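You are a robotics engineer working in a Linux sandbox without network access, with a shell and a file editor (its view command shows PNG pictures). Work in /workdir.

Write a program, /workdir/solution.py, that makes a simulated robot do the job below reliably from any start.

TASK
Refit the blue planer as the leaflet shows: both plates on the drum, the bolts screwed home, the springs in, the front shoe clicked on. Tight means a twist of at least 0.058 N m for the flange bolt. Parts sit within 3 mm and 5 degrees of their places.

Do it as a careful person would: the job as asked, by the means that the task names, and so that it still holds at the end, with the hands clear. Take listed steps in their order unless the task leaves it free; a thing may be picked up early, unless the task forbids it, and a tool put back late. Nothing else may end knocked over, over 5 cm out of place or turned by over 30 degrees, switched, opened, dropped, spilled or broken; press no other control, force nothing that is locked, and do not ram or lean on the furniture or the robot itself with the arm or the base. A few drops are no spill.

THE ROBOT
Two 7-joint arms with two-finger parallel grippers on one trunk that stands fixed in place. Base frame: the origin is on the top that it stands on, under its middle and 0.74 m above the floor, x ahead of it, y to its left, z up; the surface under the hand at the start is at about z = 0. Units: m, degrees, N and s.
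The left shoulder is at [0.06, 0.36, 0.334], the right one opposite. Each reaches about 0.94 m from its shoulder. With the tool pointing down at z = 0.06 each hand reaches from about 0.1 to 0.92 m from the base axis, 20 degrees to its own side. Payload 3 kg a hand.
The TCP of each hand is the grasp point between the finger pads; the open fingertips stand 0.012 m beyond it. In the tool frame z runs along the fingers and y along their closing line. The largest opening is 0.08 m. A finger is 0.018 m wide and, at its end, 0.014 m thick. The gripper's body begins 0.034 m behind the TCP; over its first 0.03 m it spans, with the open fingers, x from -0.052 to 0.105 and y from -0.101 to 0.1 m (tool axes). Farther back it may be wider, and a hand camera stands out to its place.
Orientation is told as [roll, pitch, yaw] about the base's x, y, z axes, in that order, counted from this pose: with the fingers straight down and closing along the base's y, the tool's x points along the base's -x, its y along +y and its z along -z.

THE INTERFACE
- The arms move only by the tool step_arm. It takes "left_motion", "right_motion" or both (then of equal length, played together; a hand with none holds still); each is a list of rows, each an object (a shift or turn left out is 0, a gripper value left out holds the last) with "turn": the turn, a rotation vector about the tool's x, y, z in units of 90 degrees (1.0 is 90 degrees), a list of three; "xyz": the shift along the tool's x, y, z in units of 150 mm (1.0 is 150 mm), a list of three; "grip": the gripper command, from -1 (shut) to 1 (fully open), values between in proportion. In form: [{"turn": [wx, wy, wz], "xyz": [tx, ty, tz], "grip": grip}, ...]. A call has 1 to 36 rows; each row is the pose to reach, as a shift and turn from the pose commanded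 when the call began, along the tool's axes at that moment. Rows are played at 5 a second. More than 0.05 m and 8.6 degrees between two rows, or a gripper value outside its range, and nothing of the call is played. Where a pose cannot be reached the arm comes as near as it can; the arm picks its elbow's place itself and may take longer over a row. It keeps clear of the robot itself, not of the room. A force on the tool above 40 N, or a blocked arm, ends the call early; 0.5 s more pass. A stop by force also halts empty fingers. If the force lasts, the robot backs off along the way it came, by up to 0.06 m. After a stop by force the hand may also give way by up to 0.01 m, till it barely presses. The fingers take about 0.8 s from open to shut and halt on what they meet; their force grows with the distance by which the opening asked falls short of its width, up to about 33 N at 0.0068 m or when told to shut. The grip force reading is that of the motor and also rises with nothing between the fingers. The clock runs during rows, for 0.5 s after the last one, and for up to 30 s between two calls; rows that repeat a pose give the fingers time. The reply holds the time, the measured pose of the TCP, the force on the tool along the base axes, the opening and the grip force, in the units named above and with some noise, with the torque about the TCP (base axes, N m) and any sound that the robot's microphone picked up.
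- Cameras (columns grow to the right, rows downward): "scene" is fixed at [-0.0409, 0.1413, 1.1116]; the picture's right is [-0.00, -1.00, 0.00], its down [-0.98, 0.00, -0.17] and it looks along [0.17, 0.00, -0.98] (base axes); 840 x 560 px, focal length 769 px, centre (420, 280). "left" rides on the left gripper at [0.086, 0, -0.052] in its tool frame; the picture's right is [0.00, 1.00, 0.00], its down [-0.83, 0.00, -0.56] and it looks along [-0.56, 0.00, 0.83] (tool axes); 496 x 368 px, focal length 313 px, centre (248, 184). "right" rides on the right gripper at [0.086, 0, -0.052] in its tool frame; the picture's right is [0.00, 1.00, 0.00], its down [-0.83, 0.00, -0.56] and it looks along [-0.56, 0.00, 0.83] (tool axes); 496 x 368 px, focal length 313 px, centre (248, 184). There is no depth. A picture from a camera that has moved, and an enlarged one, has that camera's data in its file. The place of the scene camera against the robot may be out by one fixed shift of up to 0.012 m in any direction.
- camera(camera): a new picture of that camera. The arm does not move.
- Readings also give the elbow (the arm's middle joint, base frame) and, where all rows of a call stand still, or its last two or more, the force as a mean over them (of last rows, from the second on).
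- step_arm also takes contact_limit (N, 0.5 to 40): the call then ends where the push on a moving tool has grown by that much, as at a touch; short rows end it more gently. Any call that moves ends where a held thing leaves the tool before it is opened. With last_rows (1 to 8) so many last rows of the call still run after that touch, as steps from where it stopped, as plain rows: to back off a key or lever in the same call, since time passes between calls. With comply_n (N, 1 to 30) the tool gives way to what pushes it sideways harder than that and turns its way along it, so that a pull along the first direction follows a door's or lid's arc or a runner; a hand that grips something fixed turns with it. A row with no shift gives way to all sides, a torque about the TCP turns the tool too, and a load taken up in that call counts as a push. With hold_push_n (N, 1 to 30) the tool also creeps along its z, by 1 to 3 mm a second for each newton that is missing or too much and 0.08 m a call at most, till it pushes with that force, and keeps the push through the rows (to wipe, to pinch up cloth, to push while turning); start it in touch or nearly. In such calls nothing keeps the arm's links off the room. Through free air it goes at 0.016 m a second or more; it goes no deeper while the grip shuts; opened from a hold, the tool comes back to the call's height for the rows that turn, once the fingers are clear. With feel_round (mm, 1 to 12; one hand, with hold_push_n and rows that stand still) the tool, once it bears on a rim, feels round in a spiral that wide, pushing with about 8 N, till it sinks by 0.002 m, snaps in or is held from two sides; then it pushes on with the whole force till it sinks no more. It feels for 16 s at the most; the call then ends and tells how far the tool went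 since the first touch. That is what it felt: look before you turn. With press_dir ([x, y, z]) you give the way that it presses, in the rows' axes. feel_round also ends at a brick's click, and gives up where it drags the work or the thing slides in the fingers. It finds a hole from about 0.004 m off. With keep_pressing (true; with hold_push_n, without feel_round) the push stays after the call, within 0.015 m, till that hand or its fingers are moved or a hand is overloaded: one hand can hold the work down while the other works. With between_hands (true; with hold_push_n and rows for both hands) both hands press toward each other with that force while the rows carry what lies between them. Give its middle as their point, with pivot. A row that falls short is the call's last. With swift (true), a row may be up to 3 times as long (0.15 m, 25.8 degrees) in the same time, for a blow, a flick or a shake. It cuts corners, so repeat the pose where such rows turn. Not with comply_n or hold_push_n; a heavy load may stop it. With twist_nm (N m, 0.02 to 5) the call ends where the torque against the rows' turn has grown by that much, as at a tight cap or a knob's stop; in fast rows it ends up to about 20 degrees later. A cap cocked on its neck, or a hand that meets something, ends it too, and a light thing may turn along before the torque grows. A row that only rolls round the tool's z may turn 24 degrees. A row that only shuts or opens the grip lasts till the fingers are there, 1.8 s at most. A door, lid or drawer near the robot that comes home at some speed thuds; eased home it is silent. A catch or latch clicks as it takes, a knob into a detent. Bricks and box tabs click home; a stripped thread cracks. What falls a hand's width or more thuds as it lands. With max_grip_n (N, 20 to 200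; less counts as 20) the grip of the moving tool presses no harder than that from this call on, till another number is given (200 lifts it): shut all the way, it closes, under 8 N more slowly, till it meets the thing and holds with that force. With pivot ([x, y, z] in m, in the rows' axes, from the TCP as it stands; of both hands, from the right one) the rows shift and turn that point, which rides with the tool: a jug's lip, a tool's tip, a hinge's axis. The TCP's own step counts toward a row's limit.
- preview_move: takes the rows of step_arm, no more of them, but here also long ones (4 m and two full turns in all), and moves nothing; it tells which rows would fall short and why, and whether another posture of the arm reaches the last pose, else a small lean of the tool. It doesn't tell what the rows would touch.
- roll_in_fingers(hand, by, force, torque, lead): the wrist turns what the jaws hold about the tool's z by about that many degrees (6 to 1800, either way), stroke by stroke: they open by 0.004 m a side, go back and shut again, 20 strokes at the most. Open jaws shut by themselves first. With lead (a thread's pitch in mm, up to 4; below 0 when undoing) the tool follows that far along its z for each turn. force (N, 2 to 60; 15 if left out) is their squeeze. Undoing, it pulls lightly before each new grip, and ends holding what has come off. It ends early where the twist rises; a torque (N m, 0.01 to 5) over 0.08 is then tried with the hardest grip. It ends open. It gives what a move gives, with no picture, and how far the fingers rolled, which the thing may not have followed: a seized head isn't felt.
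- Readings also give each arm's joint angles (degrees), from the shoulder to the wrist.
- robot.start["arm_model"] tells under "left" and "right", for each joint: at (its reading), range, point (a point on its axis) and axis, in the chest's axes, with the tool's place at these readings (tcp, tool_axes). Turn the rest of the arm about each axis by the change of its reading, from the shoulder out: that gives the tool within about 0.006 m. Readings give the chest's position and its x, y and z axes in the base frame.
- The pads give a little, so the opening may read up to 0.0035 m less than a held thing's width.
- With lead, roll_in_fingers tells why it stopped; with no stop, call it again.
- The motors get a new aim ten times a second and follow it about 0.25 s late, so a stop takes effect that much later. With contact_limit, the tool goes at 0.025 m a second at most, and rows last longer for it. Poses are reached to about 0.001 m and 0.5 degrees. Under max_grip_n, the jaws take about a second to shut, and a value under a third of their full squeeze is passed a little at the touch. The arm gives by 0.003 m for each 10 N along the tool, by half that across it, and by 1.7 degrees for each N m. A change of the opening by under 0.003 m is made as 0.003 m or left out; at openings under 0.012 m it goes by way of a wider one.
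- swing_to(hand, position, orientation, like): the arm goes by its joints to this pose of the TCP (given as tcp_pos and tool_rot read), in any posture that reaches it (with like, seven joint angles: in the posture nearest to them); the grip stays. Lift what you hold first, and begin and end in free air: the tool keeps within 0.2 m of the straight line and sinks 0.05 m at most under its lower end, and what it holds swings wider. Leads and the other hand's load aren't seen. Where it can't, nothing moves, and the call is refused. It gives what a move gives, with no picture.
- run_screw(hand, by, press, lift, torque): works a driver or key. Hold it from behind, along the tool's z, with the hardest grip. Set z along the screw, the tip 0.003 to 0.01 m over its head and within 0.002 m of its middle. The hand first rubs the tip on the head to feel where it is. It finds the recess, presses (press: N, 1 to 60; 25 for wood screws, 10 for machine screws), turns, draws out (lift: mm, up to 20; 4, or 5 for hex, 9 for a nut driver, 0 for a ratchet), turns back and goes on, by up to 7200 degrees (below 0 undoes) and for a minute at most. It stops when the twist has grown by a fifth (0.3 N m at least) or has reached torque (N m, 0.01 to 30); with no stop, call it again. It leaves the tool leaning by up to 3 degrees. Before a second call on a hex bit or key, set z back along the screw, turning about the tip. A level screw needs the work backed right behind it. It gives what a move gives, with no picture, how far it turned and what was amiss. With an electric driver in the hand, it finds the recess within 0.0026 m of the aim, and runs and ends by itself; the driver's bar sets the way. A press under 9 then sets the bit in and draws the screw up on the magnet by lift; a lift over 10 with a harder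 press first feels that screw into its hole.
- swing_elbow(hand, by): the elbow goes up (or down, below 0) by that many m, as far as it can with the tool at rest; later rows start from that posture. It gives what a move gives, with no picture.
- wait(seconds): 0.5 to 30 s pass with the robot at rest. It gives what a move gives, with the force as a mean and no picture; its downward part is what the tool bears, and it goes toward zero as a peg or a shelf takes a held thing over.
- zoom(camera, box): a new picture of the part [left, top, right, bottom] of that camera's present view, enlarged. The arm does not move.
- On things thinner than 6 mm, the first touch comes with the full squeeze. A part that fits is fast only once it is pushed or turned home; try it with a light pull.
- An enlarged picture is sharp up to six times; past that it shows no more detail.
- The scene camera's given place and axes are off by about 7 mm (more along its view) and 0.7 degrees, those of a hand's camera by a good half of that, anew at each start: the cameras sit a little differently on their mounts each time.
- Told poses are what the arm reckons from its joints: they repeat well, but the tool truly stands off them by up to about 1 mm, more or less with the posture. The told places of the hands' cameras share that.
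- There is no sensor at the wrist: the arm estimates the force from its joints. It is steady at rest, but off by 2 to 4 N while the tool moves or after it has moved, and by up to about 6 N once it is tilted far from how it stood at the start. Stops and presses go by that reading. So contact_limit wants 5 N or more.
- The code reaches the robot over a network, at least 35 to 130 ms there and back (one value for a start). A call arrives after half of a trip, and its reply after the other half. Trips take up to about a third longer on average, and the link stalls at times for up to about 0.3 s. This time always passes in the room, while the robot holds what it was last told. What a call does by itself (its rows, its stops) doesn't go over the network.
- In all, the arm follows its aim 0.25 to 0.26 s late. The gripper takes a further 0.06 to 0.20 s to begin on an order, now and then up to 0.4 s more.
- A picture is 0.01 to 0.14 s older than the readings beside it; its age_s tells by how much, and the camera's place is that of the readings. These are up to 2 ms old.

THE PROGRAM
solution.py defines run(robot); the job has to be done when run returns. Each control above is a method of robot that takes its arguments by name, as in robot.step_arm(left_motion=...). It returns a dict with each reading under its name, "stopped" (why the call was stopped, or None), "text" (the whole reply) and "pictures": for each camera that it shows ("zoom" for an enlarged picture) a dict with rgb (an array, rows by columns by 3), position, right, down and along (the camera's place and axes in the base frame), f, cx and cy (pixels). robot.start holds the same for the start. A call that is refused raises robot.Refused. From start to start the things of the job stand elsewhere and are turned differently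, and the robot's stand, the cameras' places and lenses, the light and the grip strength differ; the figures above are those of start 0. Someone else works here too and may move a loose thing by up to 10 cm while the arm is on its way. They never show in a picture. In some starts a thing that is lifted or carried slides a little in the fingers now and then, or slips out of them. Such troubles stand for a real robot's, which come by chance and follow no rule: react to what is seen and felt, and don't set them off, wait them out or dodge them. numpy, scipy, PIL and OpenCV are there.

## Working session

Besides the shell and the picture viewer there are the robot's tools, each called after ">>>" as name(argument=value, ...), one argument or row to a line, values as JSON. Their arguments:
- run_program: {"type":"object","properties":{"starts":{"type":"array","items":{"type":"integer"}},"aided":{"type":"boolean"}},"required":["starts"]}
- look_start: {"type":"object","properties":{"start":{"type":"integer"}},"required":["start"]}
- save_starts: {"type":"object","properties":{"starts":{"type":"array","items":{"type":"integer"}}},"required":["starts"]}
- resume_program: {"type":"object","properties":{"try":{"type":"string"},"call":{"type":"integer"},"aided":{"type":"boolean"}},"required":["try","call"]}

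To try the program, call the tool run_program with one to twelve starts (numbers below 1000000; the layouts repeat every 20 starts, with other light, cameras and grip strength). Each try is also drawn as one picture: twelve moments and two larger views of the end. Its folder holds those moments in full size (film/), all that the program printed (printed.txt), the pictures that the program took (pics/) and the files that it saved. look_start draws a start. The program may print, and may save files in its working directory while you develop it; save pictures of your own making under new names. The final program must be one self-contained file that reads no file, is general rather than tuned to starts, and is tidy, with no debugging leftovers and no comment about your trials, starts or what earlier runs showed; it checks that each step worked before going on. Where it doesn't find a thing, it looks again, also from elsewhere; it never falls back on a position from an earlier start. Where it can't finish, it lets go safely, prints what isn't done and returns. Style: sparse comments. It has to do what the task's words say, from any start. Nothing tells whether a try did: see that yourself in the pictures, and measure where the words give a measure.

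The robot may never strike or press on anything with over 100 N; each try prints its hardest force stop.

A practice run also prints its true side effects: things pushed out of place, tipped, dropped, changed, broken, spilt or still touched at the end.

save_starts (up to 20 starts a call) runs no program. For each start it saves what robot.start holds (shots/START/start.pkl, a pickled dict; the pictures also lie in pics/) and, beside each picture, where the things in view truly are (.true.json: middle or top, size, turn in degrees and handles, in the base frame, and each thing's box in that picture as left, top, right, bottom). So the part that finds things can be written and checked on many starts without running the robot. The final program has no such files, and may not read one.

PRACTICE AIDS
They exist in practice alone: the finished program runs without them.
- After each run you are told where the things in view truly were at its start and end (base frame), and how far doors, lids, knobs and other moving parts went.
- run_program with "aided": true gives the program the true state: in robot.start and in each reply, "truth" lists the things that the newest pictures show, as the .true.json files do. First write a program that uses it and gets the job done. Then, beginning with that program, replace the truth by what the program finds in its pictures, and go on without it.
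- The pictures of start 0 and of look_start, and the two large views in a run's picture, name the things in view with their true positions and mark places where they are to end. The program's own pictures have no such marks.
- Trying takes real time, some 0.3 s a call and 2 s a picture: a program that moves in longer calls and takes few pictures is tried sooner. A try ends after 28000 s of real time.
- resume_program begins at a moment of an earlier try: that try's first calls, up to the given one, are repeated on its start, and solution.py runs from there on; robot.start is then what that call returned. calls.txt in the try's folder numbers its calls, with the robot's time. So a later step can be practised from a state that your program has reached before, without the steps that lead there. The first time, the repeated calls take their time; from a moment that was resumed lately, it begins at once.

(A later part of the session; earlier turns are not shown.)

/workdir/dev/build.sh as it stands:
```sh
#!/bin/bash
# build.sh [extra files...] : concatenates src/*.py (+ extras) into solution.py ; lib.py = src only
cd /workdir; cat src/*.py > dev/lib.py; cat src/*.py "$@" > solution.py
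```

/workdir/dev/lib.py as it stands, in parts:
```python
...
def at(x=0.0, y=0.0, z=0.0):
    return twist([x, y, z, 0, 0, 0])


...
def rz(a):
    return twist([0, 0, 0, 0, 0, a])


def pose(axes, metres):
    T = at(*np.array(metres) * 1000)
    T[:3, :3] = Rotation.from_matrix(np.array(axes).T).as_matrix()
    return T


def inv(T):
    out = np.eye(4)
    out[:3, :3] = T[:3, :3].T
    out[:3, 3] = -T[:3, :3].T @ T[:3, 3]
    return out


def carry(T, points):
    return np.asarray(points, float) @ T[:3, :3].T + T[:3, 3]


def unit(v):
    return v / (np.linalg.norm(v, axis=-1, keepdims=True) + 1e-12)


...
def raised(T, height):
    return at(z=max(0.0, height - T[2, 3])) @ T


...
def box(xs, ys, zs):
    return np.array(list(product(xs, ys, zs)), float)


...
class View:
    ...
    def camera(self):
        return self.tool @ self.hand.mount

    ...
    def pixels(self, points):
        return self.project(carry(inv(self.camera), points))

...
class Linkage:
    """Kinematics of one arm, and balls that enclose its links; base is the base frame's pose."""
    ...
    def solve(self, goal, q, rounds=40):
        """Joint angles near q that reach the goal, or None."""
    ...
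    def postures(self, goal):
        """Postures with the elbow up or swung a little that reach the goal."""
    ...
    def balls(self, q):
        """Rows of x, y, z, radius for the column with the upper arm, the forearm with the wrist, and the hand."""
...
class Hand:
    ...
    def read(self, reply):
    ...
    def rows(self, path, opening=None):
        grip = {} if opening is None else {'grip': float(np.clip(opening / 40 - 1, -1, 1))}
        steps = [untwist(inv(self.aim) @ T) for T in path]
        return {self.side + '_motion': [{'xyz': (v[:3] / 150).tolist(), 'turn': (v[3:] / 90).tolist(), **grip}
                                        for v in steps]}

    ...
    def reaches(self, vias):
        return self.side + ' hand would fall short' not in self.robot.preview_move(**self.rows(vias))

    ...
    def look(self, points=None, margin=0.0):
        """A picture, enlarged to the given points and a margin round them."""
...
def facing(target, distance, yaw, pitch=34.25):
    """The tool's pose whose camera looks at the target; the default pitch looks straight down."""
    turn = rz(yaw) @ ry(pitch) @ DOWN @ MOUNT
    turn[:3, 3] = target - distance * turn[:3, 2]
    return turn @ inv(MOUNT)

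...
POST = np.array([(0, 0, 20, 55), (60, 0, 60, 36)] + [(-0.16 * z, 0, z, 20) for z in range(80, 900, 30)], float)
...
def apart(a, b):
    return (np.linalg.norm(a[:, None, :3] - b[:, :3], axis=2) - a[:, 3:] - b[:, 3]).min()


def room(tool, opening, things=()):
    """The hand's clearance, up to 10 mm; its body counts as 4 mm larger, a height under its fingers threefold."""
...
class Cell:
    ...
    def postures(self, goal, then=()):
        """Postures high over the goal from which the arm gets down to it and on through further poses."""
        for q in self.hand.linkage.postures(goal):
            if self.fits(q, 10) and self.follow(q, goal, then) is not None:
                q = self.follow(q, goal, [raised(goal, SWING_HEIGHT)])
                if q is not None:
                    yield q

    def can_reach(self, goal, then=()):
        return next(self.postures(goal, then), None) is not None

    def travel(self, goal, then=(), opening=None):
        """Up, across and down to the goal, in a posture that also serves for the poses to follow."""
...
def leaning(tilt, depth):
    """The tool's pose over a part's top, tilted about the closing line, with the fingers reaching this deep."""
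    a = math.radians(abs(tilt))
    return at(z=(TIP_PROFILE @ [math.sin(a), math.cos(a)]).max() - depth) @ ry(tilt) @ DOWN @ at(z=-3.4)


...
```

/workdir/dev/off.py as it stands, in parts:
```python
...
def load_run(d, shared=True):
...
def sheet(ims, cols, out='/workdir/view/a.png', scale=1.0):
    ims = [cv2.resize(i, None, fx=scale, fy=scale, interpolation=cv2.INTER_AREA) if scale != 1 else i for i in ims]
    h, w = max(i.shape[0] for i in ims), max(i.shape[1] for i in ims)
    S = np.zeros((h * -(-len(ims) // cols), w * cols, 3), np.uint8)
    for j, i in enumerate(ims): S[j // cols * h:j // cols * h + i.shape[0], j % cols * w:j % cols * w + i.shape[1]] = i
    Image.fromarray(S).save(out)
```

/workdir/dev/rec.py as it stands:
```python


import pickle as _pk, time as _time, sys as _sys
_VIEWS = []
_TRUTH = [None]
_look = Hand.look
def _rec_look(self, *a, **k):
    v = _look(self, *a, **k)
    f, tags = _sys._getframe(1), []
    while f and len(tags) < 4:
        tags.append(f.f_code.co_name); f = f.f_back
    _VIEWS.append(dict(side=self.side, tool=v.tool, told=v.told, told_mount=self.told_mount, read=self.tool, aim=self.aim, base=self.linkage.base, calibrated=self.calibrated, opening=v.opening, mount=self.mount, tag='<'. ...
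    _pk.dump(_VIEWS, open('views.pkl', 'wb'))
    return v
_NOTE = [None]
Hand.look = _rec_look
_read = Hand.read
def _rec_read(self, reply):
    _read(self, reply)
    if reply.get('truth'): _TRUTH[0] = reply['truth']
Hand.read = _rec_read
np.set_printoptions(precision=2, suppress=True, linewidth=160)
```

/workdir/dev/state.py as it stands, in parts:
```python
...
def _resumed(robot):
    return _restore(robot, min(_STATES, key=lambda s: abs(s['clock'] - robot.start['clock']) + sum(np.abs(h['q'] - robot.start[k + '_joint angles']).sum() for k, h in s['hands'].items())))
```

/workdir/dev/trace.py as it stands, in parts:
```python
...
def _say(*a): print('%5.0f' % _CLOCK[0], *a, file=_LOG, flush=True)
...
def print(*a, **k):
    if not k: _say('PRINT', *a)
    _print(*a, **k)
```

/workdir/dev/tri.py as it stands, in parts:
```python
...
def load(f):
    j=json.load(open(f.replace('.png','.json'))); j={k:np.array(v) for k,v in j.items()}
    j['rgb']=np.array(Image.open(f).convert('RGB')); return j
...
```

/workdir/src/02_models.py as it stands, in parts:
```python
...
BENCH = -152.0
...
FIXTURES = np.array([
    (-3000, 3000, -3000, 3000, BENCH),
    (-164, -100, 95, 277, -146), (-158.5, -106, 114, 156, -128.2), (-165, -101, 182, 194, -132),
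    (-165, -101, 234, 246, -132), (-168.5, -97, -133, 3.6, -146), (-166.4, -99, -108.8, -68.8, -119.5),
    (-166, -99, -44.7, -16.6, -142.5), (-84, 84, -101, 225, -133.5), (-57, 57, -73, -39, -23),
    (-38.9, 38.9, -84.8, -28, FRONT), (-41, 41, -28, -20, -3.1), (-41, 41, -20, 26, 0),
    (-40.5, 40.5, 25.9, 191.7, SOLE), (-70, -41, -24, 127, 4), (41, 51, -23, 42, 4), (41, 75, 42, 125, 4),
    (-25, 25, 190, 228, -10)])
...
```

```bash
cd /workdir && cat dev/env.py; ls runs/026_start15/pics | head -50; cat dev/tri2.py | head -40
```

```text
from off import *
vs=load_run('runs/026_start15')
for v in vs: v.hand.told_mount=v.meta['told_mount'] if v.meta['planer'] is not None else v.hand.told_mount
order=(0,7,8,9,10,11,12,13,20,21,22,23,24,25)
def ray(i,u,v):
    k=order.index(i); w=vs[i]; uv=np.array([u-k%4*496,v-k//4*368.])
    C=inv(w.hand.planer)@w.camera
    return C[:3,3],unit(C[:3,:3]@np.r_[(uv-w.centre)/w.f,1])
def tri(*obs):
    A=np.zeros((3,3));b=np.zeros(3);R=[ray(*o) for o in obs]
    for o,d in R: M=np.eye(3)-np.outer(d,d);A+=M;b+=M@o
    p=np.linalg.solve(A,b); return p.round(1), round(max(np.linalg.norm(np.cross(p-o,d)) for o,d in R),1)
def on(i,u,v,axis,val):
    o,d=ray(i,u,v); return (o+d*(val-o[axis])/d[axis]).round(1)
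if __name__=='__main__':
    print('bolt block',tri((9,1658,120),(11,805,458)),tri((9,1658,257),(11,638,484)))
    print('shoe block',tri((20,106,816),(21,588,877)),tri((20,234,1037),(21,735,1024)))
    print('spring block',tri((20,311,827),(21,809,828)),tri((20,391,1026),(21,880,975)))
    print('tray2',tri((20,54,820),(21,525,811)),tri((20,446,1030),(21,934,970)), 'screw',tri((20,425,927),(21,923,901)))
    print('tray1',[on(9,*p,2,-146) for p in ((1514,111),(1959,268),(1533,248),(1940,248))],[on(9,*p,2,-128) for p in ((1548,120),(1658,257))])
    print('post',tri((23,1607,990),(7,870,222),(25,577,1211)),tri((23,1675,990),(7,868,252),(25,620,1211)),tri((23,1632,828),(7,851,40)))
    print('base',tri((21,657,1022),(23,1580,792)),tri((12,1409,424),(9,1838,313)),on(8,1428,38,2,-140))
    print('rear post',[on(12,*p,0,-34) for p in ((1225,545),(1294,545),(1230,480))])
    print('belt',[on(25,*p,2,-20) for p in ((646,1205),(740,1196),(832,1205))], on(7,873,300,1,0), [on(23,*p,0,-70) for p in ((1708,1000),(1745,1030),(1745,960),(1930,920),(1930,1010))], [on(12,*p,0,-70) for p in ((1212,590),(1150,550),(1150,638))])
    print('walls',[on(25,*p,2,2) for p in ((634,1222),(858,1217),(634,1355),(730,1364),(750,1400),(844,1400))])
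    print('nb',[on(24,*p,2,-140) for p in ((225,1195),(253,1266),(250,1390),(200,1337))],on(24,288,1438,2,113))
000_left.json
000_left.png
000_right.json
000_right.png
000_scene.json
000_scene.png
008_left.json
008_left.png
012_right.json
012_right.png
013_zoom.json
013_zoom.png
014_zoom.json
014_zoom.png
018_zoom.json
018_zoom.png
021_zoom.json
021_zoom.png
025_zoom.json
025_zoom.png
032_zoom.json
032_zoom.png
039_zoom.json
039_zoom.png
045_zoom.json
045_zoom.png
053_zoom.json
053_zoom.png
059_zoom.json
059_zoom.png
065_zoom.json
065_zoom.png
075_right.json
075_right.png
083_left.json
083_left.png
084_zoom.json
084_zoom.png
086_zoom.json
086_zoom.png
089_zoom.json
089_zoom.png
093_zoom.json
093_zoom.png
096_zoom.json
096_zoom.png
103_zoom.json
103_zoom.png
109_zoom.json
109_zoom.png
import sys; sys.path.insert(0,'dev')
from tri import *
he=np.r_[np.radians([0.211,0.158,0.302]),np.array([-5.648,1.297,-2.140])/1000]
D='runs/006_start9/pics/'
a,b=load(D+'035_zoom.png'),load(D+'037_zoom.png')
Rc=np.array([[0,1,0],[-0.8266,0,-0.563],[-0.563,0,0.8266]])
for p in (a,b):
    p['position']=np.array([0.0864,0,-0.0521]); p['right'],p['down'],p['along']=Rc
pts={'A inner base corner':((734,456),(439,451)),'B far':((816,660),(446,659)),'C vgroove':((746,565),(412,562)),'D cross':((763,286),(412,284)),'E junction tip':((652,180),(260,178)),'F white tip':((566,179),(167,177)),'G white step':((405,463),(114,460)),'H pad tip':((857,184),(446,181)),'I':((377,463),(85,461)),'J':((811,248),(446,245)),'K':((768,540),(446,535))}
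for n,(u,v) in pts.items():
    s=least_squares(lambda x:np.r_[proj(a,x-[0,0.04,0],he)[0]-np.array(u)/2,proj(b,x-[0,0.00785,0],he)[0]-np.array(v)/2],np.zeros(3))
    print(n,np.round(s.x*1000,1),np.round(s.fun,1))
```

```bash
cd /workdir && cat > dev/x5.py <<'E'
def run(robot):
    f = _resumed(robot); hand = f.hand
    for target, d, yaw, pitch in [((-55, -30, -70), 230, 0, -20), ((-55, -30, -70), 230, 45, -20), ((-55, -30, -70), 230, -45, -10), ((-55, 110, -70), 230, 0, -20), ((-55, 110, -70), 230, -45, -20), ((-55, 110, -70), 230, 35, -10),
            ((-65, -30, -40), 230, 0, 34), ((-65, 120, -40), 230, 0, 34), ((0, -70, -70), 240, 90, -20), ((-40, 190, -70), 240, -80, -20)]:
        for extra in (0, 40, 80):
            goal = facing(np.array(target, float), d + extra, yaw, pitch)
            if room(goal, 80, f.things) > 9 and f.can_reach(goal):
                with suppress(NoWay):
                    f.travel(goal); hand.look(np.array(target, float), 85); break
        else: _say('no', target, yaw, pitch)
E
dev/build.sh dev/rec.py dev/trace.py dev/state.py dev/x5.py
```

```text
(no output)
```

>>> resume_program(
  try="036_start7",
  call=46,
)

```text
start 7: the program ran to its end; ended at 99 s after 25 calls; force stops 0; side effects: none; picture: runs/039_start7/film.png
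truly, at the start (base frame, m): setting plate middle [0.244, 0.2, 0.021], turned -90.0 degrees; drum clamp plate middle [0.244, 0.148, 0.022], turned -90.0 degrees; shoe spring middle [0.263, -0.071, 0.014], turned -90.0 degrees; flange bolt middle [0.231, 0.105, 0.022], turned -90.0 degrees; flange bolt middle [0.261, 0.105, 0.022], turned -90.0 degrees; flange bolt middle [0.239, 0.07, 0.022], turned -34.0 degrees; front shoe middle [0.239, -0.203, 0.014], turned -87.0 degrees; planer leaflet middle [0.547, 0.333, 0.133], turned -77.0 degrees
truly, at the end (base frame, m): setting plate middle [0.244, 0.2, 0.021], turned -90.0 degrees; drum clamp plate middle [0.244, 0.148, 0.022], turned -90.0 degrees; shoe spring middle [0.25, -0.1, 0.014], turned -91.0 degrees; shoe spring middle [0.263, -0.071, 0.014], turned -90.0 degrees; flange bolt middle [0.231, 0.105, 0.022], turned -90.0 degrees; flange bolt middle [0.261, 0.105, 0.022], turned -90.0 degrees; flange bolt middle [0.239, 0.07, 0.022], turned -34.0 degrees; front shoe middle [0.239, -0.203, 0.014], turned -87.0 degrees; latch leaflet middle [0.621, -0.53, 0.133], turned -90.0 degrees
```

```bash
cd /workdir && cat runs/039_start7/trace.txt; cat > dev/t.py <<'E'
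from off import *
def wire(v, blocks, k=1):
    im=cv2.resize(v.rgb,None,fx=k,fy=k,interpolation=cv2.INTER_CUBIC)
    for b in blocks:
        z0=max(b[4]-(200 if b[4]>-100 else 30),-133.5 if b[4]>-130 and b[0]>-90 else BENCH)
        P=box(b[:2],b[2:4],(z0,b[4]))
        for i in range(8):
            for j in (1,2,4):
                if i&j==0:
                    L=np.linspace(P[i],P[i|j],60); L=L[carry(inv(v.camera),L)[:,2]>30]
                    for u in (v.pixels(L)+.5)*k-.5: cv2.circle(im,(int(u[0]),int(u[1])),0,(255,0,0),-1)
    return im
if __name__=='__main__':
    vs=load_run('runs/039_start7')
    sheet([wire(v,FIXTURES[[9,14]],1) for v in vs],3)
E
python3 dev/t.py
```

```text
   75 no (-55, -30, -70) 45 -20
   81 no (-55, 110, -70) -45 -20
   91    swing left [  48.   33.   24.   68.  -20.  100. -200.]
   99 no (-40, 190, -70) -80 -20
```

View /workdir/view/a.png

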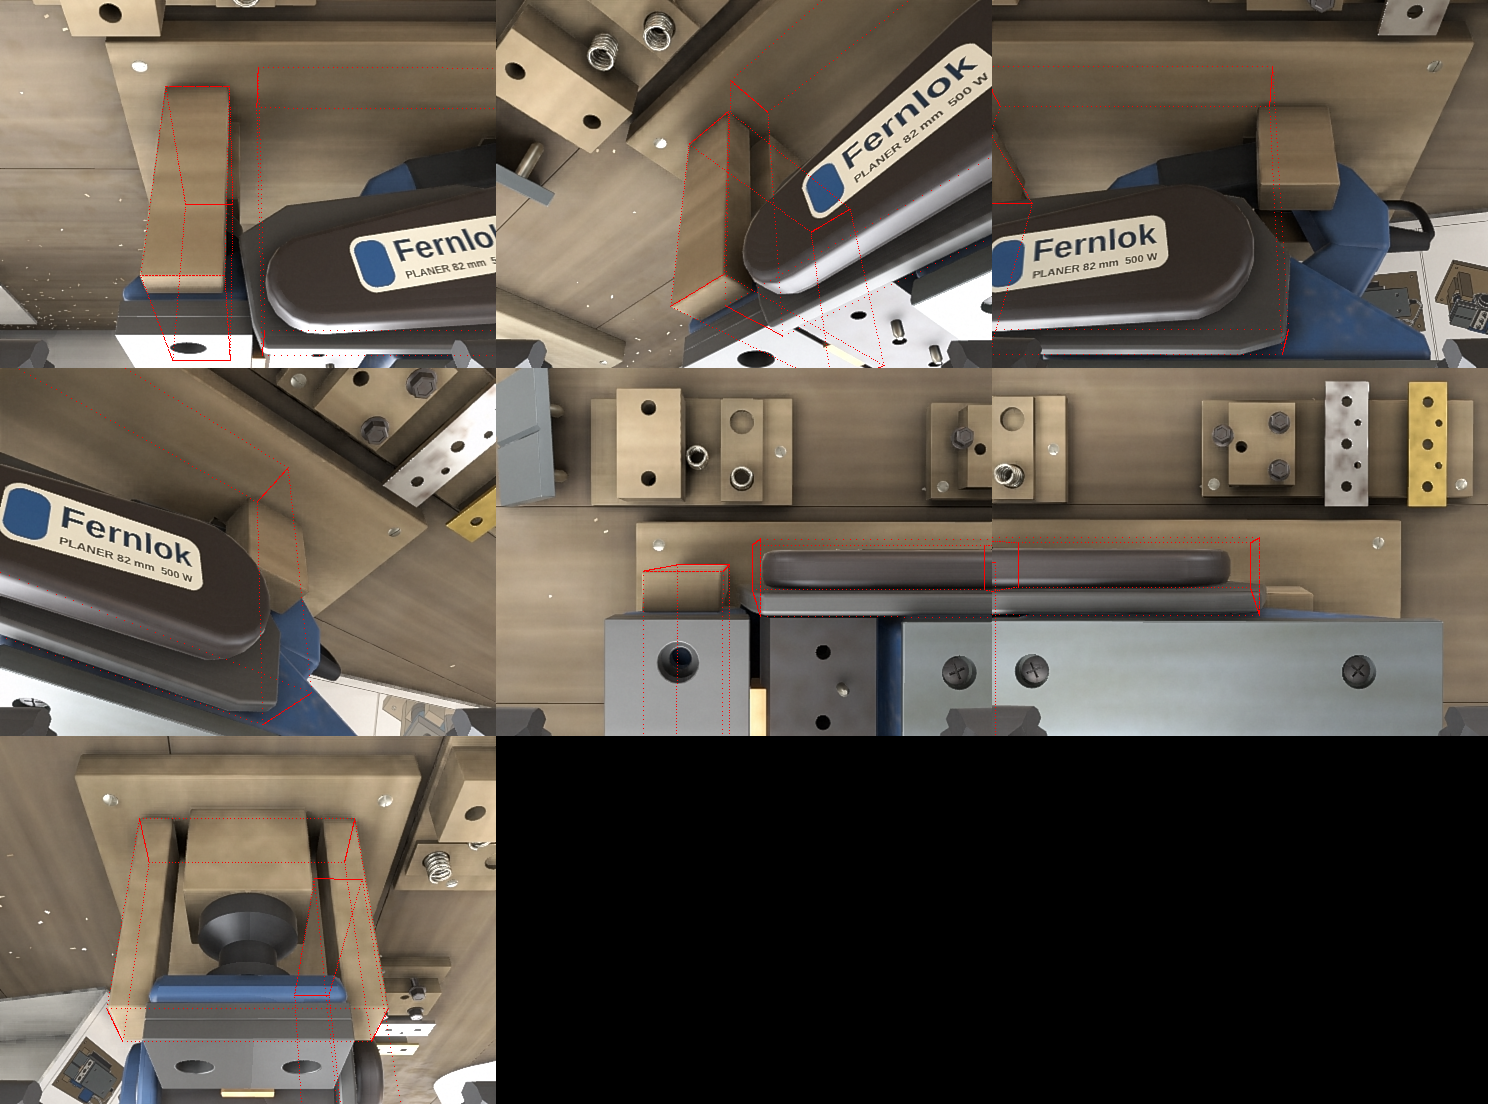

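```bash
cd /workdir && cat > dev/t.py <<'E'
from off import *
vs=load_run('runs/039_start7')
def ray(i,u,v):
    w=vs[i]; uv=np.array([u-i%3*496,v-i//3*368.]); C=w.camera
    return C[:3,3],unit(C[:3,:3]@np.r_[(uv-w.centre)/w.f,1])
def on(i,u,v,axis,val):
    o,d=ray(i,u,v); return (o+d*(val-o[axis])/d[axis]).round(1)
print([v.camera[:3,3].round() for v in vs])
print('cover x', on(4,900,550,2,-30), on(5,1150,550,2,-45))
print('cover front', on(4,762,570,2,-25), on(0,266,285,0,-60),'rear', on(5,1229,570,2,-45), on(2,1254,260,0,-60))
print('cover top/bot at x=-64', on(0,330,322,0,-64), on(0,330,235,0,-64), on(2,1180,305,0,-64), on(2,1180,187,0,-64))
print('cheek', on(4,800,590,2,-10), on(4,742,600,2,-25), on(5,1266,595,2,-25), on(5,1200,584,2,-30))
print('rear post', on(5,1312,587,2,-95),on(2,1258,168,0,-55),on(2,1339,185,0,-55),on(2,1258,107,2,-133.5),on(2,1325,107,2,-133.5))
print('label', on(0,352,240,0,-67), on(1,803,190,0,-67), on(2,1165,216,0,-67), on(3,203,570,0,-67))
E
python3 dev/t.py
cat > dev/x5.py <<'E'
def run(robot):
    f = _resumed(robot); hand = f.hand; L = hand.linkage
    post = np.c_[carry(L.base, POST[:, :3]), POST[:, 3]]
    for x in (-113, -152):
        for yaw in (-30, -15, 0, 15, 30):
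            s = ''
            for tilt in (10, 0, -10, -20, -30):
                tool = at(x, -32, -129) @ rz(yaw) @ leaning(tilt, 7)
                q = L.solve(tool, hand.q)
                ok = hand.reaches([raised(tool, 75), tool])
                _, arm, h = L.balls(q)
                s += '  %d:%s %4.0f %4.0f r%4.1f' % (tilt, 'OK' if ok else '--', apart(arm, post), apart(h, post), room(tool, 21))
            _say(x, yaw, s)
    _say(robot.preview_move(**hand.rows([raised(tool, 75), tool]))['text'][:600])
E
dev/build.sh dev/rec.py dev/trace.py dev/state.py dev/x5.py
```

```text
[array([-241.,  -32.,   65.]), array([-168.,   82.,   94.]), array([-240.,  109.,   64.]), array([-185.,   19.,   94.]), array([-65., -31., 188.]), array([-66., 119., 190.]), array([   1., -264.,   70.])]
cover x [-66.2  38.8 -30. ] [-65.3  77.4 -45. ]
cover front [-57.5 -22.3 -25. ] [-60.  -22.6 -17.7] rear [-56.  114.7 -45. ] [-60.  115.8 -28.3]
cover top/bot at x=-64 [-64.    0.3  -1.2] [-64.    4.1 -38.1] [-64.   87.6  -7.4] [-64.   83.9 -61.8]
cheek [-50.   -7.6 -10. ] [-44.5 -30.9 -25. ] [-46. 131. -25.] [-50.4 102.1 -30. ]
rear post [-44.3 161.3 -95. ] [-55.  118.8 -79.3] [-55.  155.9 -69.5] [ -41.   120.5 -133.5] [ -41.   158.  -133.5]
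label [-67.  12. -34.] [-67.   11.1 -28. ] [-67.   79.1 -44.9] [-67.   81.4 -33.1]
```

>>> resume_program(
  try="036_start5",
  call=43,
)

```text
start 5: the program crashed; ended at 78 s after 9 calls; force stops 0; side effects: none; picture: runs/040_start5/film.png
truly, at the start (base frame, m): setting plate middle [0.194, 0.25, 0.021], turned -90.0 degrees; drum clamp plate middle [0.194, 0.198, 0.022], turned -90.0 degrees; shoe spring middle [0.175, -0.021, 0.014], turned -90.0 degrees; shoe spring middle [0.214, -0.022, 0.014], turned -108.0 degrees; flange bolt middle [0.181, 0.155, 0.022], turned -90.0 degrees; flange bolt middle [0.211, 0.155, 0.022], turned -90.0 degrees; flange bolt middle [0.196, 0.131, 0.022], turned -90.0 degrees; front shoe middle [0.18, -0.119, 0.018], turned -105.0 degrees; planer leaflet middle [0.521, 0.305, 0.133], turned -87.0 degrees
truly, at the end (base frame, m): setting plate middle [0.194, 0.25, 0.021], turned -90.0 degrees; drum clamp plate middle [0.194, 0.198, 0.022], turned -90.0 degrees; shoe spring middle [0.175, -0.021, 0.014], turned -90.0 degrees; shoe spring middle [0.214, -0.022, 0.014], turned -108.0 degrees; flange bolt middle [0.181, 0.155, 0.022], turned -90.0 degrees; flange bolt middle [0.211, 0.155, 0.022], turned -90.0 degrees; flange bolt middle [0.196, 0.131, 0.022], turned -90.0 degrees; front shoe middle [0.18, -0.119, 0.018], turned -105.0 degrees
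Traceback (most recent call last):
  File "solution.py", line 1670, in run
    _, arm, h = L.balls(q)
                ~~~~~~~^^^
  File "solution.py", line 622, in balls
    p, a, T = self.frames(q)
              ~~~~~~~~~~~^^^
  File "solution.py", line 581, in frames
    for i, (point, axis, turn) in enumerate(zip(self.points, self.axes, q - self.zero)):
                                                                        ~~^~~~~~~~~~~
TypeError: unsupported operand type(s) for -: 'NoneType' and 'float'
```

```bash
cd /workdir && python3 - <<'E'
def sub(p,a,b):
    p='/workdir/'+p; s=open(p).read(); assert s.count(a)==1,(p,a,s.count(a)); open(p,'w').write(s.replace(a,b))
sub('src/02_models.py',"(-70, -41, -24, 127, 4), (41, 51","(-66.5, -50, -22.5, 116, -3), (-51, -41, -31, 131, 4),\n    (41, 51")
sub('dev/x5.py',"q = L.solve(tool, hand.q)","q = next(L.postures(tool), None)\n                if q is None: continue")
E
grep -n "FIXTURES = " -A9 src/02_models.py; dev/build.sh dev/rec.py dev/trace.py dev/state.py dev/x5.py
```

```text
34:FIXTURES = np.array([
35-    (-3000, 3000, -3000, 3000, BENCH),
36-    (-164, -100, 95, 277, -146), (-158.5, -106, 114, 156, -128.2), (-165, -101, 182, 194, -132),
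37-    (-165, -101, 234, 246, -132), (-168.5, -97, -133, 3.6, -146), (-166.4, -99, -108.8, -68.8, -119.5),
38-    (-166, -99, -44.7, -16.6, -142.5), (-84, 84, -101, 225, -133.5), (-57, 57, -73, -39, -23),
39-    (-38.9, 38.9, -84.8, -28, FRONT), (-41, 41, -28, -20, -3.1), (-41, 41, -20, 26, 0),
40-    (-40.5, 40.5, 25.9, 191.7, SOLE), (-66.5, -50, -22.5, 116, -3), (-51, -41, -31, 131, 4),
41-    (41, 51, -23, 42, 4), (41, 75, 42, 125, 4),
42-    (-25, 25, 190, 228, -10)])
43-STATION = Shape([], hidden=[box(b[:2], b[2:4], (b[4] - 30, b[4])) for b in FIXTURES[1:]])
```

>>> resume_program(
  try="036_start5",
  call=43,
)

```text
start 5: the program ran to its end; ended at 81 s after 51 calls; force stops 0; side effects: none; picture: runs/041_start5/film.png
truly, at the start (base frame, m): setting plate middle [0.194, 0.25, 0.021], turned -90.0 degrees; drum clamp plate middle [0.194, 0.198, 0.022], turned -90.0 degrees; shoe spring middle [0.175, -0.021, 0.014], turned -90.0 degrees; shoe spring middle [0.214, -0.022, 0.014], turned -108.0 degrees; flange bolt middle [0.181, 0.155, 0.022], turned -90.0 degrees; flange bolt middle [0.211, 0.155, 0.022], turned -90.0 degrees; flange bolt middle [0.196, 0.131, 0.022], turned -90.0 degrees; front shoe middle [0.18, -0.119, 0.018], turned -105.0 degrees; planer leaflet middle [0.521, 0.305, 0.133], turned -87.0 degrees
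truly, at the end (base frame, m): setting plate middle [0.194, 0.25, 0.021], turned -90.0 degrees; drum clamp plate middle [0.194, 0.198, 0.022], turned -90.0 degrees; shoe spring middle [0.175, -0.021, 0.014], turned -90.0 degrees; shoe spring middle [0.214, -0.022, 0.014], turned -108.0 degrees; flange bolt middle [0.181, 0.155, 0.022], turned -90.0 degrees; flange bolt middle [0.211, 0.155, 0.022], turned -90.0 degrees; flange bolt middle [0.196, 0.131, 0.022], turned -90.0 degrees; front shoe middle [0.18, -0.119, 0.018], turned -105.0 degrees; pivot nut middle [0.327, -0.37, 0.049], turned -90.0 degrees
```

```bash
cd /workdir && cat runs/041_start5/trace.txt; grep -h "^ *[0-9]* pick (spring" runs/034_start{2,4}/trace.txt | cut -c1-200;  grep -h "PRINT" runs/034_start{2,4}/trace.txt | cut -c1-200
```

```text
    0 -113 -30   10:OK   96   43 r-13.5  0:OK   72   28 r-12.2  -10:OK   85   16 r-12.2  -20:OK   59   10 r-9.3  -30:OK   -9   11 r-3.1
    0 -113 -15   10:OK   98   35 r-12.1  0:OK   72   16 r-3.7  -10:OK   71    1 r 0.2  -20:OK   52   -8 r 6.2  -30:OK   -7   -8 r10.0
    0 -113 0   10:OK   99   35 r-13.9  0:OK   72   17 r-9.5  -10:OK   60    2 r-0.7  -20:OK   38   -8 r 8.5  -30:OK   14   -7 r 7.3
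    0 -113 15   10:OK   94   44 r-12.1  0:OK   72   29 r-7.4  -10:OK   52   18 r-0.2  -20:OK   31   12 r 6.8  -30:OK    9   12 r 4.3
    0 -113 30   10:OK   87   58 r-11.9  0:OK   69   48 r-7.6  -10:OK   51   41 r-1.4  -20:OK   34   34 r 5.4  -30:--   -5   22 r 3.6
    0 -152 -30   10:OK   59   12 r-3.8  0:OK   42   -3 r 8.8  -10:OK   57  -15 r10.0  -20:OK   39  -19 r10.0  -30:OK  -12  -14 r10.0
    0 -152 -15   10:OK   60    5 r 7.9  0:OK   42  -15 r 8.3  -10:OK   44  -33 r10.0  -20:OK   27  -46 r10.0  -30:--   -1  -36 r10.0
    0 -152 0   10:OK   60    7 r 9.7  0:OK   42  -12 r 9.7  -10:OK   34  -27 r 9.8  -20:OK   14  -36 r 8.5  -30:--   -5  -29 r 7.3
    0 -152 15   10:OK   59   17 r10.0  0:OK   42    4 r 8.4  -10:OK   28   -5 r 8.0  -20:OK   10   -8 r 6.8  -30:--   -9   -4 r 4.3
    0 -152 30   10:OK   54   33 r10.0  0:OK   42   24 r 8.9  -10:--   28   12 r 8.1  -20:--   -2    0 r 6.8  -30:--  -36  -12 r 3.6
    0 left hand would fall short: row 2 (row 2: the arm would meet the robot's body; short by 0.192 m and 0.0 degrees; another posture of the arm reaches the last pose)
  515 pick (spring@[-152.1  -31.3 -137.5] yaw 120 tilt 0 err [ -0.9   1.1 -31.8] tilt 4, [-152.   -30.3 -123.6   -8.5    8.1   30.3], 21) -> None  [0s] 
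  644 pick (spring@[-113.9  -30.6 -137.5] yaw -180 tilt 0 err [  0.6   0.7 -31.4] tilt 8, [-117.   -30.3 -122.2   -9.1  -12.9   31. ], 21) -> None  [0s] 
  417 pick (spring@[-151.8  -31.3 -137.5] yaw 116 tilt 0 err [ -1.1  -0.4 -31.9] tilt 6, [-151.5  -30.4 -123.6   -8.3    8.4   26.9], 21) -> None  [0s] 
  552 pick (spring@[-115.2  -31.1 -137.5] yaw 112 tilt 0 err [ -1.8  -0.7 -33.8] tilt 11, [-116.6  -30.3 -122.2   -8.2  -13.6   39.2], 21) -> None  [0s] 
  268 PRINT Trying again: there is no way to grip the bolt.
  332 PRINT Trying again: there is no way to grip the bolt.
  391 PRINT Trying again: there is no way to grip the bolt.
  444 PRINT Trying again: there is no way to grip the bolt.
  454 PRINT the bolt could not be fitted
  532 PRINT Trying again: there is no way to grip the spring.
  434 PRINT Trying again: there is no way to grip the spring.
```

```bash
cd /workdir && cat > dev/x5.py <<'E'
def run(robot):
    f = _resumed(robot); hand = f.hand
    target = carry(hand.linkage.base, [40, 0, 50])
    for yaw, pitch in [(0, 50), (0, 70), (45, 60), (-45, 60), (-90, 0), (90, 0), (-90, -15), (90, 65), (-90, 65), (180, 0), (150, -10), (-130, -10)]:
        for d in (220, 280, 340):
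            goal = facing(target, d, yaw, pitch)
            if room(goal, 80, f.things) > 9 and f.can_reach(goal):
                with suppress(NoWay):
                    f.travel(goal); hand.look(target, 90); break
        else: _say('no', yaw, pitch)
E
dev/build.sh dev/rec.py dev/trace.py dev/state.py dev/x5.py
```

```text
(no output)
```

>>> resume_program(
  try="036_start7",
  call=46,
)

```text
start 7: the program ran to its end; ended at 104 s after 25 calls; force stops 0; side effects: none; picture: runs/042_start7/film.png
truly, at the start (base frame, m): setting plate middle [0.244, 0.2, 0.021], turned -90.0 degrees; drum clamp plate middle [0.244, 0.148, 0.022], turned -90.0 degrees; shoe spring middle [0.263, -0.071, 0.014], turned -90.0 degrees; flange bolt middle [0.231, 0.105, 0.022], turned -90.0 degrees; flange bolt middle [0.261, 0.105, 0.022], turned -90.0 degrees; flange bolt middle [0.239, 0.07, 0.022], turned -34.0 degrees; front shoe middle [0.239, -0.203, 0.014], turned -87.0 degrees; planer leaflet middle [0.547, 0.333, 0.133], turned -77.0 degrees
truly, at the end (base frame, m): setting plate middle [0.244, 0.2, 0.021], turned -90.0 degrees; drum clamp plate middle [0.244, 0.148, 0.022], turned -90.0 degrees; shoe spring middle [0.25, -0.1, 0.014], turned -91.0 degrees; shoe spring middle [0.263, -0.071, 0.014], turned -90.0 degrees; flange bolt middle [0.231, 0.105, 0.022], turned -90.0 degrees; flange bolt middle [0.261, 0.105, 0.022], turned -90.0 degrees; flange bolt middle [0.239, 0.07, 0.022], turned -34.0 degrees; front shoe middle [0.239, -0.203, 0.014], turned -87.0 degrees
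```

```bash
cd /workdir && cat runs/042_start7/trace.txt; cat > dev/t.py <<'E'
from off import *
vs=load_run('runs/042_start7')
ims=[]
for v in vs:
    im=v.rgb.copy(); B=v.meta['base']
    for x,y,z,r in POST[:6]:
        c=carry(B,[x,y,z]); d=carry(inv(v.camera),c)[2]
        cv2.circle(im,tuple(int(a) for a in v.pixels(c)),int(r*v.f/d),(255,0,0),1)
    ims.append(im); print(carry(inv(B),v.camera[:3,3]).round())
sheet(ims,3)
E
python3 dev/t.py
```

```text
   80 no 45 60
   90    swing left [ 145.  -32.  -47.  137.  -24.   68. -157.]
   97 no -90 -15
   97 no 90 65
   97 no -90 65
  104 no -130 -10
[ 98.  -1. 260.]
[204.  -2. 275.]
[107. -68. 246.]
[ 40. 156. 281.]
[  41. -156.  282.]
[162.   0. 231.]
[172. -75. 207.]
```

View /workdir/view/a.png

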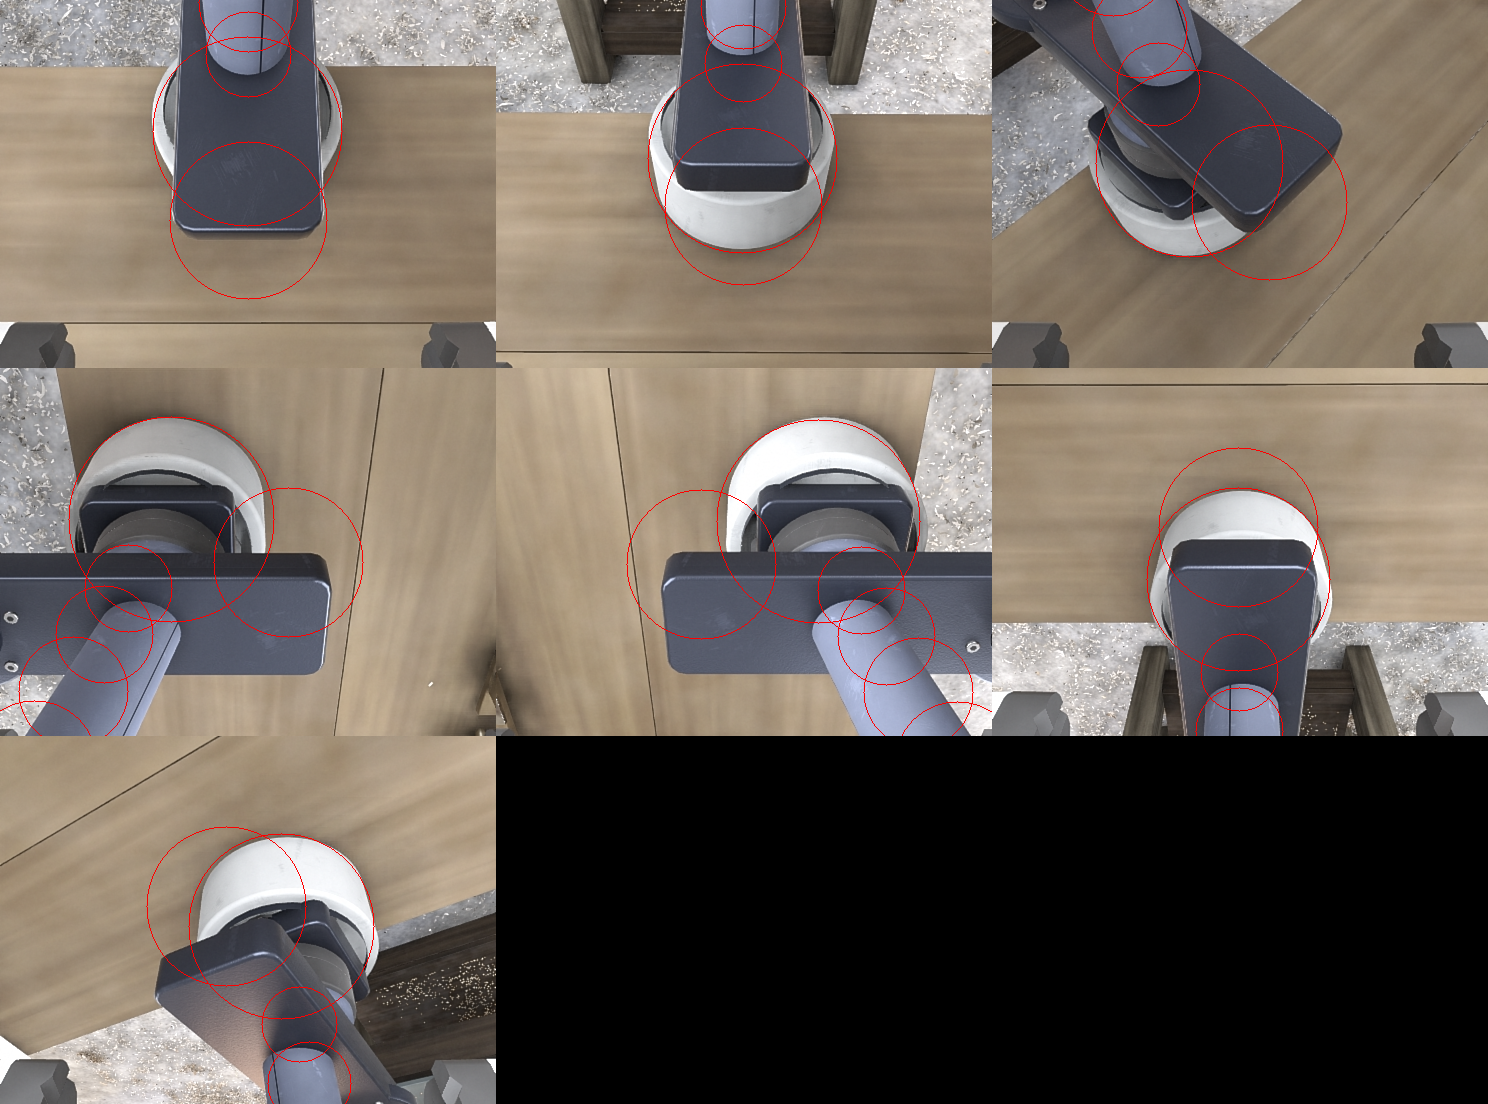

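```bash
cd /workdir && cat > dev/t.py <<'E'
from off import *
vs=load_run('runs/042_start7')
def ray(i,u,v):
    w=vs[i]; uv=np.array([u-i%3*496,v-i//3*368.]); C=inv(w.meta['base'])@w.camera
    return C[:3,3],unit(C[:3,:3]@np.r_[(uv-w.centre)/w.f,1])
def tri(*obs):
    A=np.zeros((3,3));b=np.zeros(3);R=[ray(*o) for o in obs]
    for o,d in R: M=np.eye(3)-np.outer(d,d);A+=M;b+=M@o
    p=np.linalg.solve(A,b); return p.round(1), round(max(np.linalg.norm(np.cross(p-o,d)) for o,d in R),1)
print(tri((3,331,577),(4,667,674)),tri((3,324,674),(4,661,577)),'foot',tri((3,135,600),(4,855,600)), 'screw', tri((3,11,667),(4,973,648)),tri((3,11,618),(4,973,648)))
ims=[]
for n in range(20):
    s=pickle.load(open(f'shots/{n}/start.pkl','rb')); p=s['pictures']['scene']
    print(n,np.round(p['position'],3),np.round(p['along'],2),np.round(s['chest position'],4),Linkage(s,'left').points[1].round())
    C=pose([p[k] for k in ('right','down','along')],p['position']); im=p['rgb'].copy()
    P=carry(inv(C),box((-100,58),(-27,27),(108,))); uv=P[:,:2]/P[:,2:]*p['f']+[p['cx'],p['cy']]
    for u in uv: cv2.circle(im,tuple(int(a) for a in u),2,(255,0,0),-1)
    c=uv.mean(0).astype(int); im=np.pad(im,((0,200),(0,0),(0,0))); ims.append(im[c[1]-130:c[1]+130,c[0]-100:c[0]+100])
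sheet(ims,7)
E
python3 dev/t.py
```

```text
(array([ 72.9,  25.6, 105.8]), np.float64(0.6)) (array([ 72.8, -26.6, 106. ]), np.float64(0.8)) foot (array([-8.6, -0.4, 87.3]), np.float64(0.2)) screw (array([-49.5,  -4.3, 122.7]), np.float64(2.3)) (array([-54.2,   7.6, 108.8]), np.float64(0.3))
0 [-0.04  0.14  1.11] [ 0.17  0.   -0.98] [0.   0.   0.33] [ 60. 360. 334.]
1 [ 0.15 -0.58  0.66] [ 0.29  0.72 -0.63] [0.   0.   0.33] [ 60. 360. 334.]
2 [-0.27 -0.46  0.48] [ 0.58  0.74 -0.35] [-0.    0.    0.33] [ 60. 360. 334.]
3 [-0.28 -0.48  0.39] [ 0.59  0.77 -0.23] [0.   0.   0.33] [ 60. 360. 334.]
4 [-0.04  0.12  1.03] [ 0.24  0.01 -0.97] [0.   0.   0.33] [ 60. 360. 334.]
5 [-0.34 -0.47  0.4 ] [ 0.63  0.73 -0.25] [ 0.   -0.    0.33] [ 60. 360. 334.]
6 [0.04 0.13 1.07] [ 0.23 -0.04 -0.97] [-0.   -0.    0.33] [ 60. 360. 334.]
7 [ 0.1  -0.68  0.55] [ 0.26  0.85 -0.45] [ 0.   -0.    0.33] [ 60. 360. 334.]
8 [-0.39 -0.46  0.43] [ 0.71  0.65 -0.26] [ 0.   -0.    0.33] [ 60. 360. 334.]
9 [0.12 0.78 0.57] [ 0.27 -0.87 -0.4 ] [0.   0.   0.33] [ 60. 360. 334.]
10 [-0.1   0.14  0.99] [ 0.44 -0.05 -0.9 ] [ 0.   -0.    0.33] [ 60. 360. 334.]
11 [ 0.04 -0.    1.09] [ 0.22  0.   -0.98] [-0.   -0.    0.33] [ 60. 360. 334.]
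12 [-0.    0.13  1.13] [ 0.34 -0.07 -0.94] [ 0.   -0.    0.33] [ 60. 360. 334.]
13 [-0.37 -0.44  0.42] [ 0.68  0.69 -0.26] [-0.    0.    0.33] [ 60. 360. 334.]
14 [-0.02 -0.01  1.06] [ 0.17  0.01 -0.98] [ 0.   -0.    0.33] [ 60. 360. 334.]
15 [-0.02  0.21  1.03] [ 0.35 -0.07 -0.93] [-0.   -0.    0.33] [ 60. 360. 334.]
16 [0.01 0.03 1.12] [ 0.23 -0.02 -0.97] [-0.   -0.    0.33] [ 60. 360. 334.]
17 [-0.1   0.    0.87] [ 0.38  0.02 -0.92] [-0.    0.    0.33] [ 60. 360. 334.]
18 [ 0.07 -0.04  1.05] [ 0.18  0.32 -0.93] [ 0.   -0.    0.33] [ 60. 360. 334.]
19 [-0.09  0.07  1.03] [ 0.43  0.01 -0.9 ] [0.   0.   0.33] [ 60. 360. 334.]
```

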